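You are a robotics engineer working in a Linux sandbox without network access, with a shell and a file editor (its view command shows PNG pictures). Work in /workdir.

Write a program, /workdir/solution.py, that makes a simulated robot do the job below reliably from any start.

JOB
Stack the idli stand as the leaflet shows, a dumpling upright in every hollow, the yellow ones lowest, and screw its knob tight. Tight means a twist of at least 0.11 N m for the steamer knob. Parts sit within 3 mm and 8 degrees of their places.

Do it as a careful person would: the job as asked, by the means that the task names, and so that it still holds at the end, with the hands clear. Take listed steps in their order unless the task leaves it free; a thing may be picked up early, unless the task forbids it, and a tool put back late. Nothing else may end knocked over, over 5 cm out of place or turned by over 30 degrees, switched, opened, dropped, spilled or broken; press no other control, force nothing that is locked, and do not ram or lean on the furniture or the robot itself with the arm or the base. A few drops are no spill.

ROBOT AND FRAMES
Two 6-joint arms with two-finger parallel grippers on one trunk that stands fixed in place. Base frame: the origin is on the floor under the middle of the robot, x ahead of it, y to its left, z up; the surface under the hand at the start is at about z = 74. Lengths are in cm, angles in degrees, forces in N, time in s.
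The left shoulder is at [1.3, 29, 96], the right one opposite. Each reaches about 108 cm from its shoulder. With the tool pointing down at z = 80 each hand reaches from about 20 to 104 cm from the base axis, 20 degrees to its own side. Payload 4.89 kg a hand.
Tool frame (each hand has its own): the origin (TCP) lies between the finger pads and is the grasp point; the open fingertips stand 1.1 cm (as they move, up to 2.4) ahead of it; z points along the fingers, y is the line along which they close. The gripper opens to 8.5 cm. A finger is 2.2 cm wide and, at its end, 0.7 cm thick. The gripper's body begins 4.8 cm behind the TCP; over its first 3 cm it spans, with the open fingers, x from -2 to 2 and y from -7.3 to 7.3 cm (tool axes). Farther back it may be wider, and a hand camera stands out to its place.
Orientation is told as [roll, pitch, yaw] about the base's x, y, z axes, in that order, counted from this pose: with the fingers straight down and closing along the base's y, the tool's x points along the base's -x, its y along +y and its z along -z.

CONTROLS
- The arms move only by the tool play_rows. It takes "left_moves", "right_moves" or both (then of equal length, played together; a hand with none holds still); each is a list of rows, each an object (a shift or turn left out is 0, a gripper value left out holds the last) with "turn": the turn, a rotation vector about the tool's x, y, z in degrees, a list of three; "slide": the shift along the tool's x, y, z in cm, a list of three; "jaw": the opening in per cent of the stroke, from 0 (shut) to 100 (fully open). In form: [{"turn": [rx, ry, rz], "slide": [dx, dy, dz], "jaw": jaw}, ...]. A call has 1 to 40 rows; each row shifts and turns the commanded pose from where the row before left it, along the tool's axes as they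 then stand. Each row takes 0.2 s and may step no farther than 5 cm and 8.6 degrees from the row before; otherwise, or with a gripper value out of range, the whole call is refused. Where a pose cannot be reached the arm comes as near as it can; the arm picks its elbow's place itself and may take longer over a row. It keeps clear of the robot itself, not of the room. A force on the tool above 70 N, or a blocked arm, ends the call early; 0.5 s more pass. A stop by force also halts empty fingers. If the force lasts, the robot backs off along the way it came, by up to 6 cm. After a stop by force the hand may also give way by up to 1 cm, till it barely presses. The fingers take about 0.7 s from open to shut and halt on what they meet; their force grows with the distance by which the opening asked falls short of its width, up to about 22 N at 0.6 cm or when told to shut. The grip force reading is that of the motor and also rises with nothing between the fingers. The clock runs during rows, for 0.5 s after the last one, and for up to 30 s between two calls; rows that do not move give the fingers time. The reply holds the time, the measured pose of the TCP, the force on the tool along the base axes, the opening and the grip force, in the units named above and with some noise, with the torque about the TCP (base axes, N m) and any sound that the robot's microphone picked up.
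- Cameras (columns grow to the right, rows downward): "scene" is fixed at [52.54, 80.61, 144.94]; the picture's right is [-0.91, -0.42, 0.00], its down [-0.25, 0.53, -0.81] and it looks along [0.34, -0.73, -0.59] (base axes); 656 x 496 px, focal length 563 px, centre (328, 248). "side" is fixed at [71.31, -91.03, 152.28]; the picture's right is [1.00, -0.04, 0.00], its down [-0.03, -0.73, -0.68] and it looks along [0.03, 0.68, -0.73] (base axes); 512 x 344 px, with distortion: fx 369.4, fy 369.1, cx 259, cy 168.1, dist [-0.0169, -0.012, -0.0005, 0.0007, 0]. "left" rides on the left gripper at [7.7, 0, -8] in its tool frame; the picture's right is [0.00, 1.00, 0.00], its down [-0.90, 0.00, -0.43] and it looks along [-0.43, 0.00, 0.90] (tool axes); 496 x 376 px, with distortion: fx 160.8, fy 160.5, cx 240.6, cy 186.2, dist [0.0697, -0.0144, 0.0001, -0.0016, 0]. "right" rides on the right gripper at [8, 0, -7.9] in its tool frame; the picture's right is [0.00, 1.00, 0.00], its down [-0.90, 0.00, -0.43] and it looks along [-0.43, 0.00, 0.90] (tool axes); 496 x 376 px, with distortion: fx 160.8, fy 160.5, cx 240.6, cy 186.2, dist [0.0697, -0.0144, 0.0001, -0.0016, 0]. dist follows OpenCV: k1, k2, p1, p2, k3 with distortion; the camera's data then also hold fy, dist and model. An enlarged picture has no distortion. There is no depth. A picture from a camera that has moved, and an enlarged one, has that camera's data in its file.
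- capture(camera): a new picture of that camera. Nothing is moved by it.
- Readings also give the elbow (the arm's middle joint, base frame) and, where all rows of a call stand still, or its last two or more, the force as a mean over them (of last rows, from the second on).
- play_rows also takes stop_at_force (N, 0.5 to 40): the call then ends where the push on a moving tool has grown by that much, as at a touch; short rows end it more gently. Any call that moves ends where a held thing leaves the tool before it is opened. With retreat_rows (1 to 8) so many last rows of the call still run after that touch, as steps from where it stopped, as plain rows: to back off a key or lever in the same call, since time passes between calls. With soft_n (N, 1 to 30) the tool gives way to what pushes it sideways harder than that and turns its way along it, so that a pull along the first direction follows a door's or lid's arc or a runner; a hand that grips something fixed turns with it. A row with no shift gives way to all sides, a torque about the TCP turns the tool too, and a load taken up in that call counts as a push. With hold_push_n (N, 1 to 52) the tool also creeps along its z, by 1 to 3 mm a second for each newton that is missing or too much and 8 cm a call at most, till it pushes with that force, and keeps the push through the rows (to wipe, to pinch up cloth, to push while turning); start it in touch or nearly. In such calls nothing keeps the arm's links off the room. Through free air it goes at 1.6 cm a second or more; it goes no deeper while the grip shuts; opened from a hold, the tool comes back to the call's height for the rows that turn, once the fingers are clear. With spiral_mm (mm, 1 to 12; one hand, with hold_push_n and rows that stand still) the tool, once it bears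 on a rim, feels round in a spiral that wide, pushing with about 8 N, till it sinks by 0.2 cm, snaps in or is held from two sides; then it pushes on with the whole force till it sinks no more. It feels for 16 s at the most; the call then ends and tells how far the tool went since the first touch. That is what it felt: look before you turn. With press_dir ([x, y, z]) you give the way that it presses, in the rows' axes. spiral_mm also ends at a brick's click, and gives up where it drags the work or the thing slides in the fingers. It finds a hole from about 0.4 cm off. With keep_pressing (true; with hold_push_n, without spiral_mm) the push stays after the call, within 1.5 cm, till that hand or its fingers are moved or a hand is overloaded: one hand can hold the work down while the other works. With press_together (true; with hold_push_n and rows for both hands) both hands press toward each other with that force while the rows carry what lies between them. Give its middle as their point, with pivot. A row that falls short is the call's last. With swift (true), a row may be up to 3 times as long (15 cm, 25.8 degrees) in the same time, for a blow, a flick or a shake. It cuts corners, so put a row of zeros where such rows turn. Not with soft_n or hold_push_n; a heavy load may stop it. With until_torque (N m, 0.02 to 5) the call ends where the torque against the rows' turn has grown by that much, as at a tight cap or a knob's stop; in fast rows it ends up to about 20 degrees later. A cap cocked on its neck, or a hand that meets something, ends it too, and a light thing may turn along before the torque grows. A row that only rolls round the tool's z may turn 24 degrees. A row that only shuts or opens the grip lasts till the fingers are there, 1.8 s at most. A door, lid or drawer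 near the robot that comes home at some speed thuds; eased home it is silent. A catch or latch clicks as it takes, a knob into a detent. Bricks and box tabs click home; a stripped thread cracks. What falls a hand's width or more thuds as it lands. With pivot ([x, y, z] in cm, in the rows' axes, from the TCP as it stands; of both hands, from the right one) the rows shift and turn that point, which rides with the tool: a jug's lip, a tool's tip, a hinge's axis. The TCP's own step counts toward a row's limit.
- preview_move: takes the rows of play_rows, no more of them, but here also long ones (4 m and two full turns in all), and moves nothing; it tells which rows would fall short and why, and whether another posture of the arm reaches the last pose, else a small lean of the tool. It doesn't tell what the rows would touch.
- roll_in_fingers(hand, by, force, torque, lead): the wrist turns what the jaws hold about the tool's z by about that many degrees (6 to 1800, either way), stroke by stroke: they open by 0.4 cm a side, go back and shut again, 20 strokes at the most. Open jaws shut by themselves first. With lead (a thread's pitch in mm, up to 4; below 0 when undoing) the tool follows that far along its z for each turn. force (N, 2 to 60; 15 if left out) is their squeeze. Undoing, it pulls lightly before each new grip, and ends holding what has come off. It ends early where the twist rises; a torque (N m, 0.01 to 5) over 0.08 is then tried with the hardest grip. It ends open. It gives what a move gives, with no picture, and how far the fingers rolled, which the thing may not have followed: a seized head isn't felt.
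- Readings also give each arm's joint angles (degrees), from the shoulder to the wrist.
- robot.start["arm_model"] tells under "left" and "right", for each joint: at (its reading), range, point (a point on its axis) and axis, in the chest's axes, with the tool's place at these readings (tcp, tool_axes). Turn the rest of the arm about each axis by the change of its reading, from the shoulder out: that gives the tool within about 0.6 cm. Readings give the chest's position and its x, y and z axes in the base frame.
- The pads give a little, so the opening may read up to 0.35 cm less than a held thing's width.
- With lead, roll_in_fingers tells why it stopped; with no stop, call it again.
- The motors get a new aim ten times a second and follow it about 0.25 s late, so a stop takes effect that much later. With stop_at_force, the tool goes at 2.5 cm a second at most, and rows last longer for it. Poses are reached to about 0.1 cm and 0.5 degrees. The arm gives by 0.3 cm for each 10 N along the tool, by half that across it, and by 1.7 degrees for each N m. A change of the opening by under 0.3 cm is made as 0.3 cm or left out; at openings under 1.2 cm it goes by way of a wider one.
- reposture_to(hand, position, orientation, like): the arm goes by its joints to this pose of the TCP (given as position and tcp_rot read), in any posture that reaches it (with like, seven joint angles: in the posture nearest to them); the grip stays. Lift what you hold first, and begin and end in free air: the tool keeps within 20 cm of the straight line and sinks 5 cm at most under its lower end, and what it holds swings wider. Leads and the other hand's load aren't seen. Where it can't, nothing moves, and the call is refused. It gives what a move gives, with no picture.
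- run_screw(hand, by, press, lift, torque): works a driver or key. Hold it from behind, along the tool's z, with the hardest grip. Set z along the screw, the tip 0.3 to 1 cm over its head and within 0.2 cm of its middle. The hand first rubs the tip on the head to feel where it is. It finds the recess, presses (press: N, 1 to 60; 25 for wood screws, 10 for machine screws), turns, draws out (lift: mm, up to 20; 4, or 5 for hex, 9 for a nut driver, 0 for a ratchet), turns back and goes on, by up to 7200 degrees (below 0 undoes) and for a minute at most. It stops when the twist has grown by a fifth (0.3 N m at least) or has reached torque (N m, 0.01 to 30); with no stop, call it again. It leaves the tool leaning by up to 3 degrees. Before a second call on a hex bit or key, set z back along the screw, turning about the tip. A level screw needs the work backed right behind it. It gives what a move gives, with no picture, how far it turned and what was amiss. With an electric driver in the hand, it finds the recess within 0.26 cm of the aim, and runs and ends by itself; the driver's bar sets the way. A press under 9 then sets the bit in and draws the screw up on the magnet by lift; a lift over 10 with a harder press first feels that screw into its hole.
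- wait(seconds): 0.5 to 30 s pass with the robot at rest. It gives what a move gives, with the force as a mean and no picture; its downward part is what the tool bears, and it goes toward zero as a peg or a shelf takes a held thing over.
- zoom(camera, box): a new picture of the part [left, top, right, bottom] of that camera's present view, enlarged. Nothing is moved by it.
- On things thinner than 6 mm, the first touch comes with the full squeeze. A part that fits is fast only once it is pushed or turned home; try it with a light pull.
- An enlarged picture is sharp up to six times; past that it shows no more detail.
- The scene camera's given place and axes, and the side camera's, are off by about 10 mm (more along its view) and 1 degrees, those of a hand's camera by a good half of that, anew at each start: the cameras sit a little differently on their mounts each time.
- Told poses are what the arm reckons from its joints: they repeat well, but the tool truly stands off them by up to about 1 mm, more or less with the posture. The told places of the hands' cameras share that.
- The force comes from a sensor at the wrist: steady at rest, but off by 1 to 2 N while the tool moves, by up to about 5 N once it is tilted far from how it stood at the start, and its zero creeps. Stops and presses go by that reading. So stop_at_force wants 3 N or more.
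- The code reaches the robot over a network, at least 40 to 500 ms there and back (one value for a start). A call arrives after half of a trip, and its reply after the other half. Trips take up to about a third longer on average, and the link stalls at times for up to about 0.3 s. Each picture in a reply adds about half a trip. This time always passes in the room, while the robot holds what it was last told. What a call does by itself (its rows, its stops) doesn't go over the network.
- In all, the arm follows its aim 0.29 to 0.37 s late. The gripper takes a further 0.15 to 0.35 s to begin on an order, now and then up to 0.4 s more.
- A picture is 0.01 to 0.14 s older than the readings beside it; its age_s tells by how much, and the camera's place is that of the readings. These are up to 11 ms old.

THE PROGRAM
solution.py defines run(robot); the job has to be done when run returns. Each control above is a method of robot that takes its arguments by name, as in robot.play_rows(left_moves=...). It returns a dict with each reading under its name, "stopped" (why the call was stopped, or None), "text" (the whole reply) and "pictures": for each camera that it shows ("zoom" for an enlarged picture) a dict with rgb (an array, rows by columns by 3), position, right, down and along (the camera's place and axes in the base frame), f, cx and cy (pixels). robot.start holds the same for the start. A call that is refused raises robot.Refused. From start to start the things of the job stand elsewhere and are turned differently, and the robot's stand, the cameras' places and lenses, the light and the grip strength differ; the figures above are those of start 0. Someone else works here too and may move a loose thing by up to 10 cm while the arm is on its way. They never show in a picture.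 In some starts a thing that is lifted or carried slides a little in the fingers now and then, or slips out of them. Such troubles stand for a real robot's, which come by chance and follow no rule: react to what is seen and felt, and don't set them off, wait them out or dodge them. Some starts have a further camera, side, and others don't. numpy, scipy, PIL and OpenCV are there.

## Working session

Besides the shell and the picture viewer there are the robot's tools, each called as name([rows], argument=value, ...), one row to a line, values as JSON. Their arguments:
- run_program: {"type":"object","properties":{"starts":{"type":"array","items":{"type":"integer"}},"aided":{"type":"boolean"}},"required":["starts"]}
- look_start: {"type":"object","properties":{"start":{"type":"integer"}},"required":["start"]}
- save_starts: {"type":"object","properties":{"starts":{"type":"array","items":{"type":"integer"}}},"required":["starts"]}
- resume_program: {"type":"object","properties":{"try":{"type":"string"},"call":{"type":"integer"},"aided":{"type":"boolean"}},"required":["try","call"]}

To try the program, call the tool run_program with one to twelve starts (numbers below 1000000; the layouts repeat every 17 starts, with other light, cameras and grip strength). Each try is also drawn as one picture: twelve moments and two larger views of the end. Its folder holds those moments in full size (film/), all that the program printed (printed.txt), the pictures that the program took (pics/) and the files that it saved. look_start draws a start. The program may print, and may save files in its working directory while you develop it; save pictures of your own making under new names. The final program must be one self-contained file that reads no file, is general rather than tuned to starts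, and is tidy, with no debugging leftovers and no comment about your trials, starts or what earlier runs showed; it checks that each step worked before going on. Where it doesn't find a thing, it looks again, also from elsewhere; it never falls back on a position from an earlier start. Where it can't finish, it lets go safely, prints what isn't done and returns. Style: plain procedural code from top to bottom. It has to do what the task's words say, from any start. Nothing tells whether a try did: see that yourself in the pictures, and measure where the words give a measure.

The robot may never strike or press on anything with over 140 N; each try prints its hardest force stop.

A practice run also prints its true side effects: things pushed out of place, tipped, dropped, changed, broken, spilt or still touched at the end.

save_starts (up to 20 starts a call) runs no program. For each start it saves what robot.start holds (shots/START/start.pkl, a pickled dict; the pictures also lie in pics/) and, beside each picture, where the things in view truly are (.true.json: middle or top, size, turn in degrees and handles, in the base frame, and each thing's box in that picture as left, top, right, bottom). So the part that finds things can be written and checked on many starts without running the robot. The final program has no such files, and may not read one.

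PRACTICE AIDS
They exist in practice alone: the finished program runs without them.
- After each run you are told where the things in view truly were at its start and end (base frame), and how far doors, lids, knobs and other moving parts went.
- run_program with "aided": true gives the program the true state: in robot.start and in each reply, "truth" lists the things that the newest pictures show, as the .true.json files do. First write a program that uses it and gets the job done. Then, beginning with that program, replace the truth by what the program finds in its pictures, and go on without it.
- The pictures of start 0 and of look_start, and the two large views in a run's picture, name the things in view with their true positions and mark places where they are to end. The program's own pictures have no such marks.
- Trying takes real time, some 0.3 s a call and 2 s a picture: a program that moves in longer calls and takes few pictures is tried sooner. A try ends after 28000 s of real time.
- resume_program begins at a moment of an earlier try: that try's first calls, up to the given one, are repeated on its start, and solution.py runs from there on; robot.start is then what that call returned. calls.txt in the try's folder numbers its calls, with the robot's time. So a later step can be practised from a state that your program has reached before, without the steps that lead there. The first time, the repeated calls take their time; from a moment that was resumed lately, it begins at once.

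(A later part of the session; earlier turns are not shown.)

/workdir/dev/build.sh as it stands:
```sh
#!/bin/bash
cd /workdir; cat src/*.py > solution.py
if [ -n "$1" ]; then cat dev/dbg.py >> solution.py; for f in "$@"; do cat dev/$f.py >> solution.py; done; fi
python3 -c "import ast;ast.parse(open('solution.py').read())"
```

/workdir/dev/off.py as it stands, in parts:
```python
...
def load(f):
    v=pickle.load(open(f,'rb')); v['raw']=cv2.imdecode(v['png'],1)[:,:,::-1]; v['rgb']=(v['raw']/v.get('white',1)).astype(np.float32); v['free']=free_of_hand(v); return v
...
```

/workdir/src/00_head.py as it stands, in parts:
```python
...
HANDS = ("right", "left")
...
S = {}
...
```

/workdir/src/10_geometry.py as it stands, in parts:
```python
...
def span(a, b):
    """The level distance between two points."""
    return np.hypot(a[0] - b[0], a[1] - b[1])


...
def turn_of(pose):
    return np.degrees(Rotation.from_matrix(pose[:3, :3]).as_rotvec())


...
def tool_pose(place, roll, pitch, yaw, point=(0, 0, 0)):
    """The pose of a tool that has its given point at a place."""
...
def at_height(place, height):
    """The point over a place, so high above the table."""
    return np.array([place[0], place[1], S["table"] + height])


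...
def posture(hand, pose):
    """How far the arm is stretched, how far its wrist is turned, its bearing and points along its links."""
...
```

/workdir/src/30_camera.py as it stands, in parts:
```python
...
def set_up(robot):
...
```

View /tmp/v0.png

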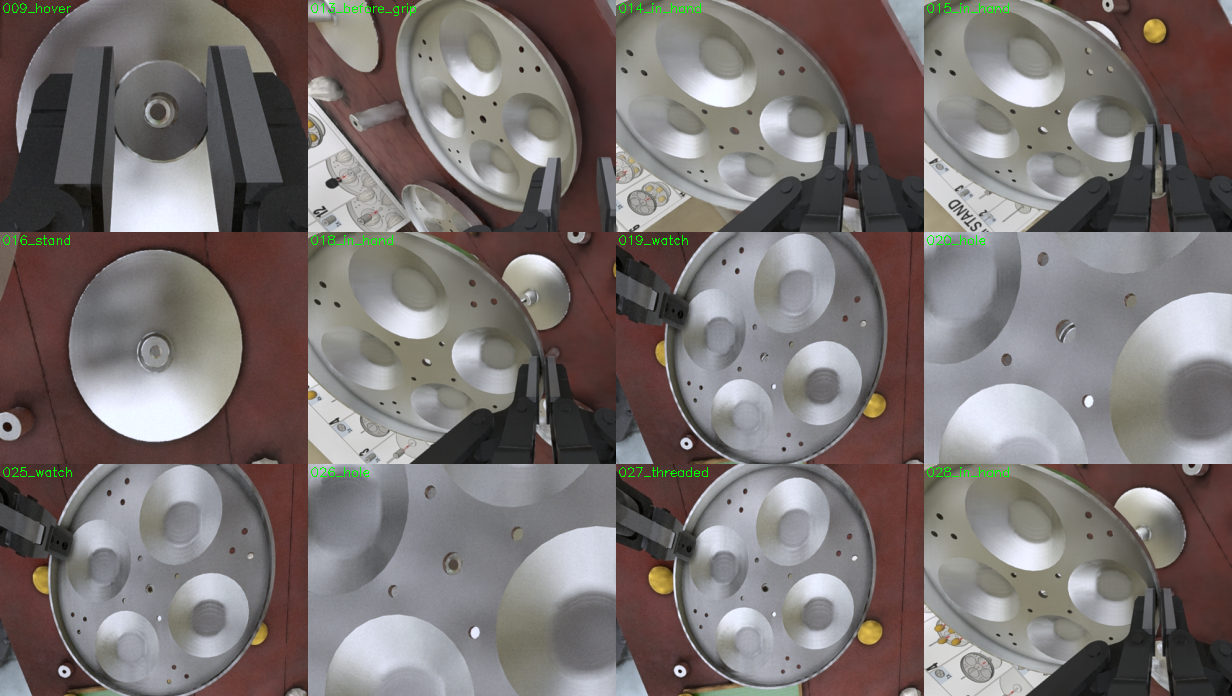

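```bash
cd /workdir && ls shots | head -30 | tr '\n' ' '; cat > /tmp/a.py <<'E'
exec(open('/workdir/dev/off.py').read())
for st in range(17):
    fs=glob.glob('/workdir/shots/%d/pics/*scene.true.json'%st)+glob.glob('/workdir/shots/%d/*scene.true.json'%st)
    if not fs: print(st,'none'); continue
    t=json.load(open(fs[0]))
    if st==0: print(str(t)[:600])
    t=t if isinstance(t,list) else t.get('things',t)
    f=[x for x in t if 'foot' in x['name']]
    if not f: print(st,'nofoot'); continue
    p=np.array(f[0].get('middle',f[0].get('top')))
    print(st,p,[round(posture(h,tool_pose(at_height(p,z),0,0,0))[0],1) for h in HANDS for z in (17,20.5)])
E
python3 /tmp/a.py
```

```text
0 1 10 11 12 13 14 15 16 2 3 4 5 6 7 8 9 {'time_s': 0.0, 'things': [{'name': 'steamer foot', 'centre': [86.6, -7.2, 81.9], 'size': [13.2, 13.2, 15.9], 'yaw': 18.0, 'tilt': 0, 'foot_top_z': [74.0, 89.9], 'box': [319, 197, 382, 282]}, {'name': 'short spacer', 'centre': [70.5, -18.5, 75.0], 'size': [2.0, 2.0, 2.0], 'yaw': -94.0, 'tilt': 0, 'foot_top_z': [74.0, 76.0], 'box': [435, 241, 446, 254]}, {'name': 'steamer plate', 'centre': [72.0, 12.0, 75.2], 'size': [18.3, 18.3, 2.4], 'yaw': -90.0, 'tilt': 0, 'foot_top_z': [74.0, 76.4], 'box': [334, 298, 440, 377]}, {'name': 'round dumpling', 'centre': [98.2, -28.6, 75.5], 'size': [3.6, 3.6, 3Traceback (most recent call last):
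  File "/tmp/a.py", line 11, in <module>
    print(st,p,[round(posture(h,tool_pose(at_height(p,z),0,0,0))[0],1) for h in HANDS for z in (17,20.5)])
                                          ~~~~~~~~~^^^^^
  File "src", line 107, in at_height
IndexError: too many indices for array: array is 0-dimensional, but 1 were indexed
```

```bash
cd /workdir && sed -i "s/f\[0\].get('middle',f\[0\].get('top'))/f[0]['centre']/" /tmp/a.py && sed -i '/if st==0/d' /tmp/a.py && python3 /tmp/a.py
```

```text
0 [86.6 -7.2 81.9] [np.float64(79.4), np.float64(80.3), np.float64(83.9), np.float64(84.8)]
1 [88.2 -2.8 81.9] [np.float64(82.0), np.float64(82.9), np.float64(83.8), np.float64(84.7)]
2 [83.4  7.8 81.9] [np.float64(81.3), np.float64(82.2), np.float64(76.2), np.float64(77.1)]
3 [91.9 -3.8 81.9] [np.float64(85.3), np.float64(86.1), np.float64(87.5), np.float64(88.4)]
4 [75.6 -2.1 81.9] [np.float64(70.5), np.float64(71.6), np.float64(72.0), np.float64(73.0)]
5 [ 73.9 -13.6  81.9] [np.float64(65.9), np.float64(67.0), np.float64(75.6), np.float64(76.5)]
6 [ 96.7 -11.8  81.9] [np.float64(88.1), np.float64(89.0), np.float64(94.9), np.float64(95.6)]
7 [73.5 -3.5 81.9] [np.float64(68.1), np.float64(69.2), np.float64(70.7), np.float64(71.7)]
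8 [81.9 -1.8 81.9] [np.float64(76.5), np.float64(77.4), np.float64(77.6), np.float64(78.6)]
9 [ 72.4 -12.2  81.9] [np.float64(64.7), np.float64(65.9), np.float64(73.6), np.float64(74.6)]
10 [76.6 -7.  81.9] [np.float64(70.0), np.float64(71.0), np.float64(74.9), np.float64(75.9)]
11 [ 94.5 -24.6  81.9] [np.float64(84.5), np.float64(85.4), np.float64(98.6), np.float64(99.3)]
12 [85.1 -7.8 81.9] [np.float64(77.8), np.float64(78.7), np.float64(82.8), np.float64(83.7)]
13 [84.4  4.5 81.9] [np.float64(80.9), np.float64(81.8), np.float64(78.0), np.float64(78.9)]
14 [82.  -3.  81.9] [np.float64(76.2), np.float64(77.1), np.float64(78.2), np.float64(79.1)]
15 [83.2 -9.3 81.9] [np.float64(75.6), np.float64(76.6), np.float64(81.7), np.float64(82.6)]
16 [83.7  1.5 81.9] [np.float64(79.2), np.float64(80.1), np.float64(78.2), np.float64(79.2)]
```

```bash
cd /workdir && cat > dev/r3.py <<'E'
def run(robot):
    set_up(robot)
    for z in (80,91):
        for x in (86,88,90,92,94,96):
            goal=tool_pose((x,-12,z),0,0,0); ch=np.linalg.inv(S['aim']['right'])@goal
            r=robot.preview_move(right_moves=[{'slide':ch[:3,3].tolist(),'turn':turn_of(ch).tolist()}])
            print(z,x,'%.1f'%posture('right',goal)[0],r['text'][:230].replace('\n',' '))
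E
dev/build.sh r3
```

```text
(no output)
```

run_program(starts=[6])

```text
start 6: the program ran to its end; ended at 3 s after 12 calls; force stops 0; side effects: none; picture: runs/013_start6/film.png
truly, at the start (base frame, cm): steamer foot middle [96.7, -11.8, 81.9], turned 169.0 degrees; short spacer middle [84.4, -3.5, 75.0], turned 81.0 degrees; steamer plate middle [72.0, 7.0, 75.2], turned -90.0 degrees; round dumpling middle [72.7, -22.2, 75.5], turned -135.0 degrees; round dumpling middle [73.3, -67.1, 75.5], turned -49.0 degrees; round dumpling middle [94.9, -33.5, 75.5], turned -180.0 degrees; round dumpling middle [89.6, -25.1, 75.5], turned 123.0 degrees; long spacer middle [63.9, -6.4, 76.2], turned 174.0 degrees; steamer plate middle [76.7, 29.4, 75.2], turned -75.0 degrees; pointed dumpling middle [68.6, -43.7, 76.8], turned 60.0 degrees; pointed dumpling middle [70.2, -15.8, 75.8], turned -77.0 degrees; pointed dumpling middle [96.0, -56.8, 75.8], turned 98.0 degrees; pointed dumpling middle [82.5, -59.8, 75.8], turned -38.0 degrees; long spacer middle [64.5, -22.3, 76.2], turned 97.0 degrees; steamer plate middle [92.0, 14.0, 75.2], turned -50.0 degrees; pointed dumpling middle [77.4, -16.2, 75.8], turned 82.0 degrees
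truly, at the end (base frame, cm): steamer foot middle [96.7, -11.8, 81.9], turned 169.0 degrees; short spacer middle [84.4, -3.5, 75.0], turned 81.0 degrees; steamer plate middle [72.0, 7.0, 75.2], turned -90.0 degrees; round dumpling middle [72.7, -22.2, 75.5], turned -135.0 degrees; round dumpling middle [73.3, -67.1, 75.5], turned -49.0 degrees; round dumpling middle [94.9, -33.5, 75.5], turned -180.0 degrees; round dumpling middle [89.6, -25.1, 75.5], turned 123.0 degrees; long spacer middle [63.9, -6.4, 76.2], turned 174.0 degrees; steamer plate middle [76.7, 29.4, 75.2], turned -75.0 degrees; pointed dumpling middle [68.6, -43.7, 76.8], turned 60.0 degrees; pointed dumpling middle [70.2, -15.8, 75.8], turned -77.0 degrees; pointed dumpling middle [96.0, -56.8, 75.8], turned 98.0 degrees; pointed dumpling middle [82.5, -59.8, 75.8], turned -38.0 degrees; long spacer middle [64.5, -22.3, 76.2], turned 97.0 degrees; steamer plate middle [92.0, 14.0, 75.2], turned -50.0 degrees; pointed dumpling middle [77.4, -16.2, 75.8], turned 82.0 degrees
80 86 74.9 every row is in reach
80 88 76.7 every row is in reach
80 90 78.6 every row is in reach
80 92 80.5 every row is in reach
80 94 82.4 right hand would fall short: row 1 (row 1: joint 3 at its end (1 is at the shoulder); short by 0.7 cm and 0.0 degrees; no clear posture reaches the last pose from here; it does with the tool turned by [21.0, -21.0, 0.0] degrees ab
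80 96 84.3 right hand would fall short: row 1 (row 1: joint 3 at its end (1 is at the shoulder); short by 3.0 cm and 0.0 degrees; no clear posture reaches the last pose from here; it does with the tool turned by [21.0, -21.0, 0.0] degrees ab
91 86 76.8 every row is in reach
91 88 78.7 every row is in reach
91 90 80.5 every row is in reach
91 92 82.4 right hand would fall short: row 1 (row 1: joint 3 at its end (1 is at the shoulder); short by 0.7 cm and 0.0 degrees; no clear posture reaches the last pose from here; it does with the tool turned by [21.0, -21.0, 0.0] degrees ab
91 94 84.2 right hand would fall short: row 1 (row 1: joint 3 at its end (1 is at the shoulder); short by 2.8 cm and 0.0 degrees; no clear posture reaches the last pose from here; it does with the tool turned by [21.0, -21.0, 0.0] degrees ab
91 96 86.1 right hand would fall short: row 1 (row 1: joint 3 at its end (1 is at the shoulder); short by 4.9 cm and 0.0 degrees; no clear posture reaches the last pose from here; it does with the tool turned by [21.0, -21.0, 0.0] degrees ab
```

```bash
cd /workdir && cat > /tmp/a.py <<'E'
exec(open('/workdir/dev/off.py').read())
for st in range(17):
    t=json.load(open(glob.glob('/workdir/shots/%d/pics/*scene.true.json'%st)[0]))['things']
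    p=np.array([x for x in t if 'foot' in x['name']][0]['centre'])
    print(st,p[:2],sorted((round(float(span(x['centre'],p)),1),x['name'][:9]) for x in t if 'foot' not in x['name'] and span(x['centre'],p)<(22 if 'plate' in x['name'] else 14)))
E
python3 /tmp/a.py; ls runs/009_start17 | tr '\n' ' ' | cut -c1-900; ls runs/00[2-6]_start14 | tr '\n' ' ' | cut -c1-1500
```

```text
0 [86.6 -7.2] [(12.2, 'long spac'), (12.7, 'pointed d'), (13.0, 'round dum')]
1 [88.2 -2.8] [(12.6, 'round dum'), (13.8, 'round dum')]
2 [83.4  7.8] [(13.3, 'round dum'), (13.9, 'round dum')]
3 [91.9 -3.8] []
4 [75.6 -2.1] [(10.6, 'short spa'), (12.4, 'long spac'), (19.4, 'steamer p')]
5 [ 73.9 -13.6] [(11.3, 'round dum'), (11.4, 'long spac')]
6 [ 96.7 -11.8] []
7 [73.5 -3.5] [(11.1, 'long spac'), (13.3, 'long spac'), (20.0, 'steamer p')]
8 [81.9 -1.8] [(11.0, 'long spac'), (13.2, 'long spac'), (21.2, 'steamer p')]
9 [ 72.4 -12.2] [(12.3, 'long spac'), (13.5, 'pointed d')]
10 [76.6 -7. ] [(11.3, 'pointed d'), (11.8, 'long spac'), (13.0, 'short spa'), (19.5, 'steamer p')]
11 [ 94.5 -24.6] []
12 [85.1 -7.8] []
13 [84.4  4.5] [(11.2, 'round dum'), (12.1, 'short spa')]
14 [82. -3.] [(11.3, 'short spa'), (11.6, 'long spac'), (12.0, 'long spac'), (13.1, 'pointed d'), (21.9, 'steamer p')]
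15 [83.2 -9.3] [(11.7, 'short spa'), (11.8, 'round dum'), (13.0, 'round dum')]
16 [83.7  1.5] [(12.1, 'long spac'), (21.6, 'steamer p')]
calls.txt cl0.pkl cl1.pkl cl2.pkl cl3.pkl cl4.pkl cl5.pkl cr0.pkl cr1.pkl cr2.pkl cr4.pkl cr5.pkl d0_0.pkl d0_1.pkl d0_2.pkl d1_0.pkl d1_1.pkl d1_2.pkl d2_0.pkl d2_1.pkl d2_2.pkl d3_0.pkl d3_1.pkl d3_2.pkl f0.pkl f1.pkl f2.pkl f3.pkl film film.png pics printed.txt s0.pkl s1.pkl s2.pkl s3.pkl s4.pkl s5.pkl s6.pkl s7.pkl s8.pkl s9.pkl solution.py truth.pkl 
runs/002_start14: calls.txt film film.png pics printed.txt solution.py z0.png z1.png z10.png z11.png z12.png z13.png z14.png z15.png z2.png z3.png z4.png z5.png z6.png z7.png z8.png z9.png  runs/003_start14: a0.png a1.pkl a1.png a2.pkl a2.png a3.pkl a3.png a4.pkl a4.png a5.pkl a5.png a6.pkl a6.png a7.pkl a7.png a8.png b0.pkl b0.png b1.pkl b1.png b2.pkl b2.png b3.pkl b3.png b4.pkl b4.png b5.pkl b5.png calls.txt film film.png pics printed.txt solution.py  runs/004_start14: a0.pkl a0.png a1.pkl a1.png a2.pkl a2.png a3.pkl a3.png a4.pkl a4.png a5.pkl a5.png a6.pkl a6.png a7.pkl a7.png a8.pkl a8.png calls.txt film film.png pics printed.txt solution.py  runs/005_start14: a0.pkl a0.png a1.pkl a1.png a2.pkl a2.png a3.pkl a3.png a4.pkl a4.png a5.pkl a5.png a6.pkl a6.png a7.pkl a7.png a8.pkl a8.png a9.pkl a9.png b0.pkl b0.png b1.pkl b1.png calls.txt film film.png pics printed.txt solution.py  runs/006_start14: a0.pkl a0.png a1.pkl a1.png a2.pkl a2.png b0.pkl b0.png b1.pkl b1.png b2.pkl b2.png c0.pkl c0.png c1.pkl c1.png c2.pkl c2.png calls.txt film film.png pics printed.txt solution.py 
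```

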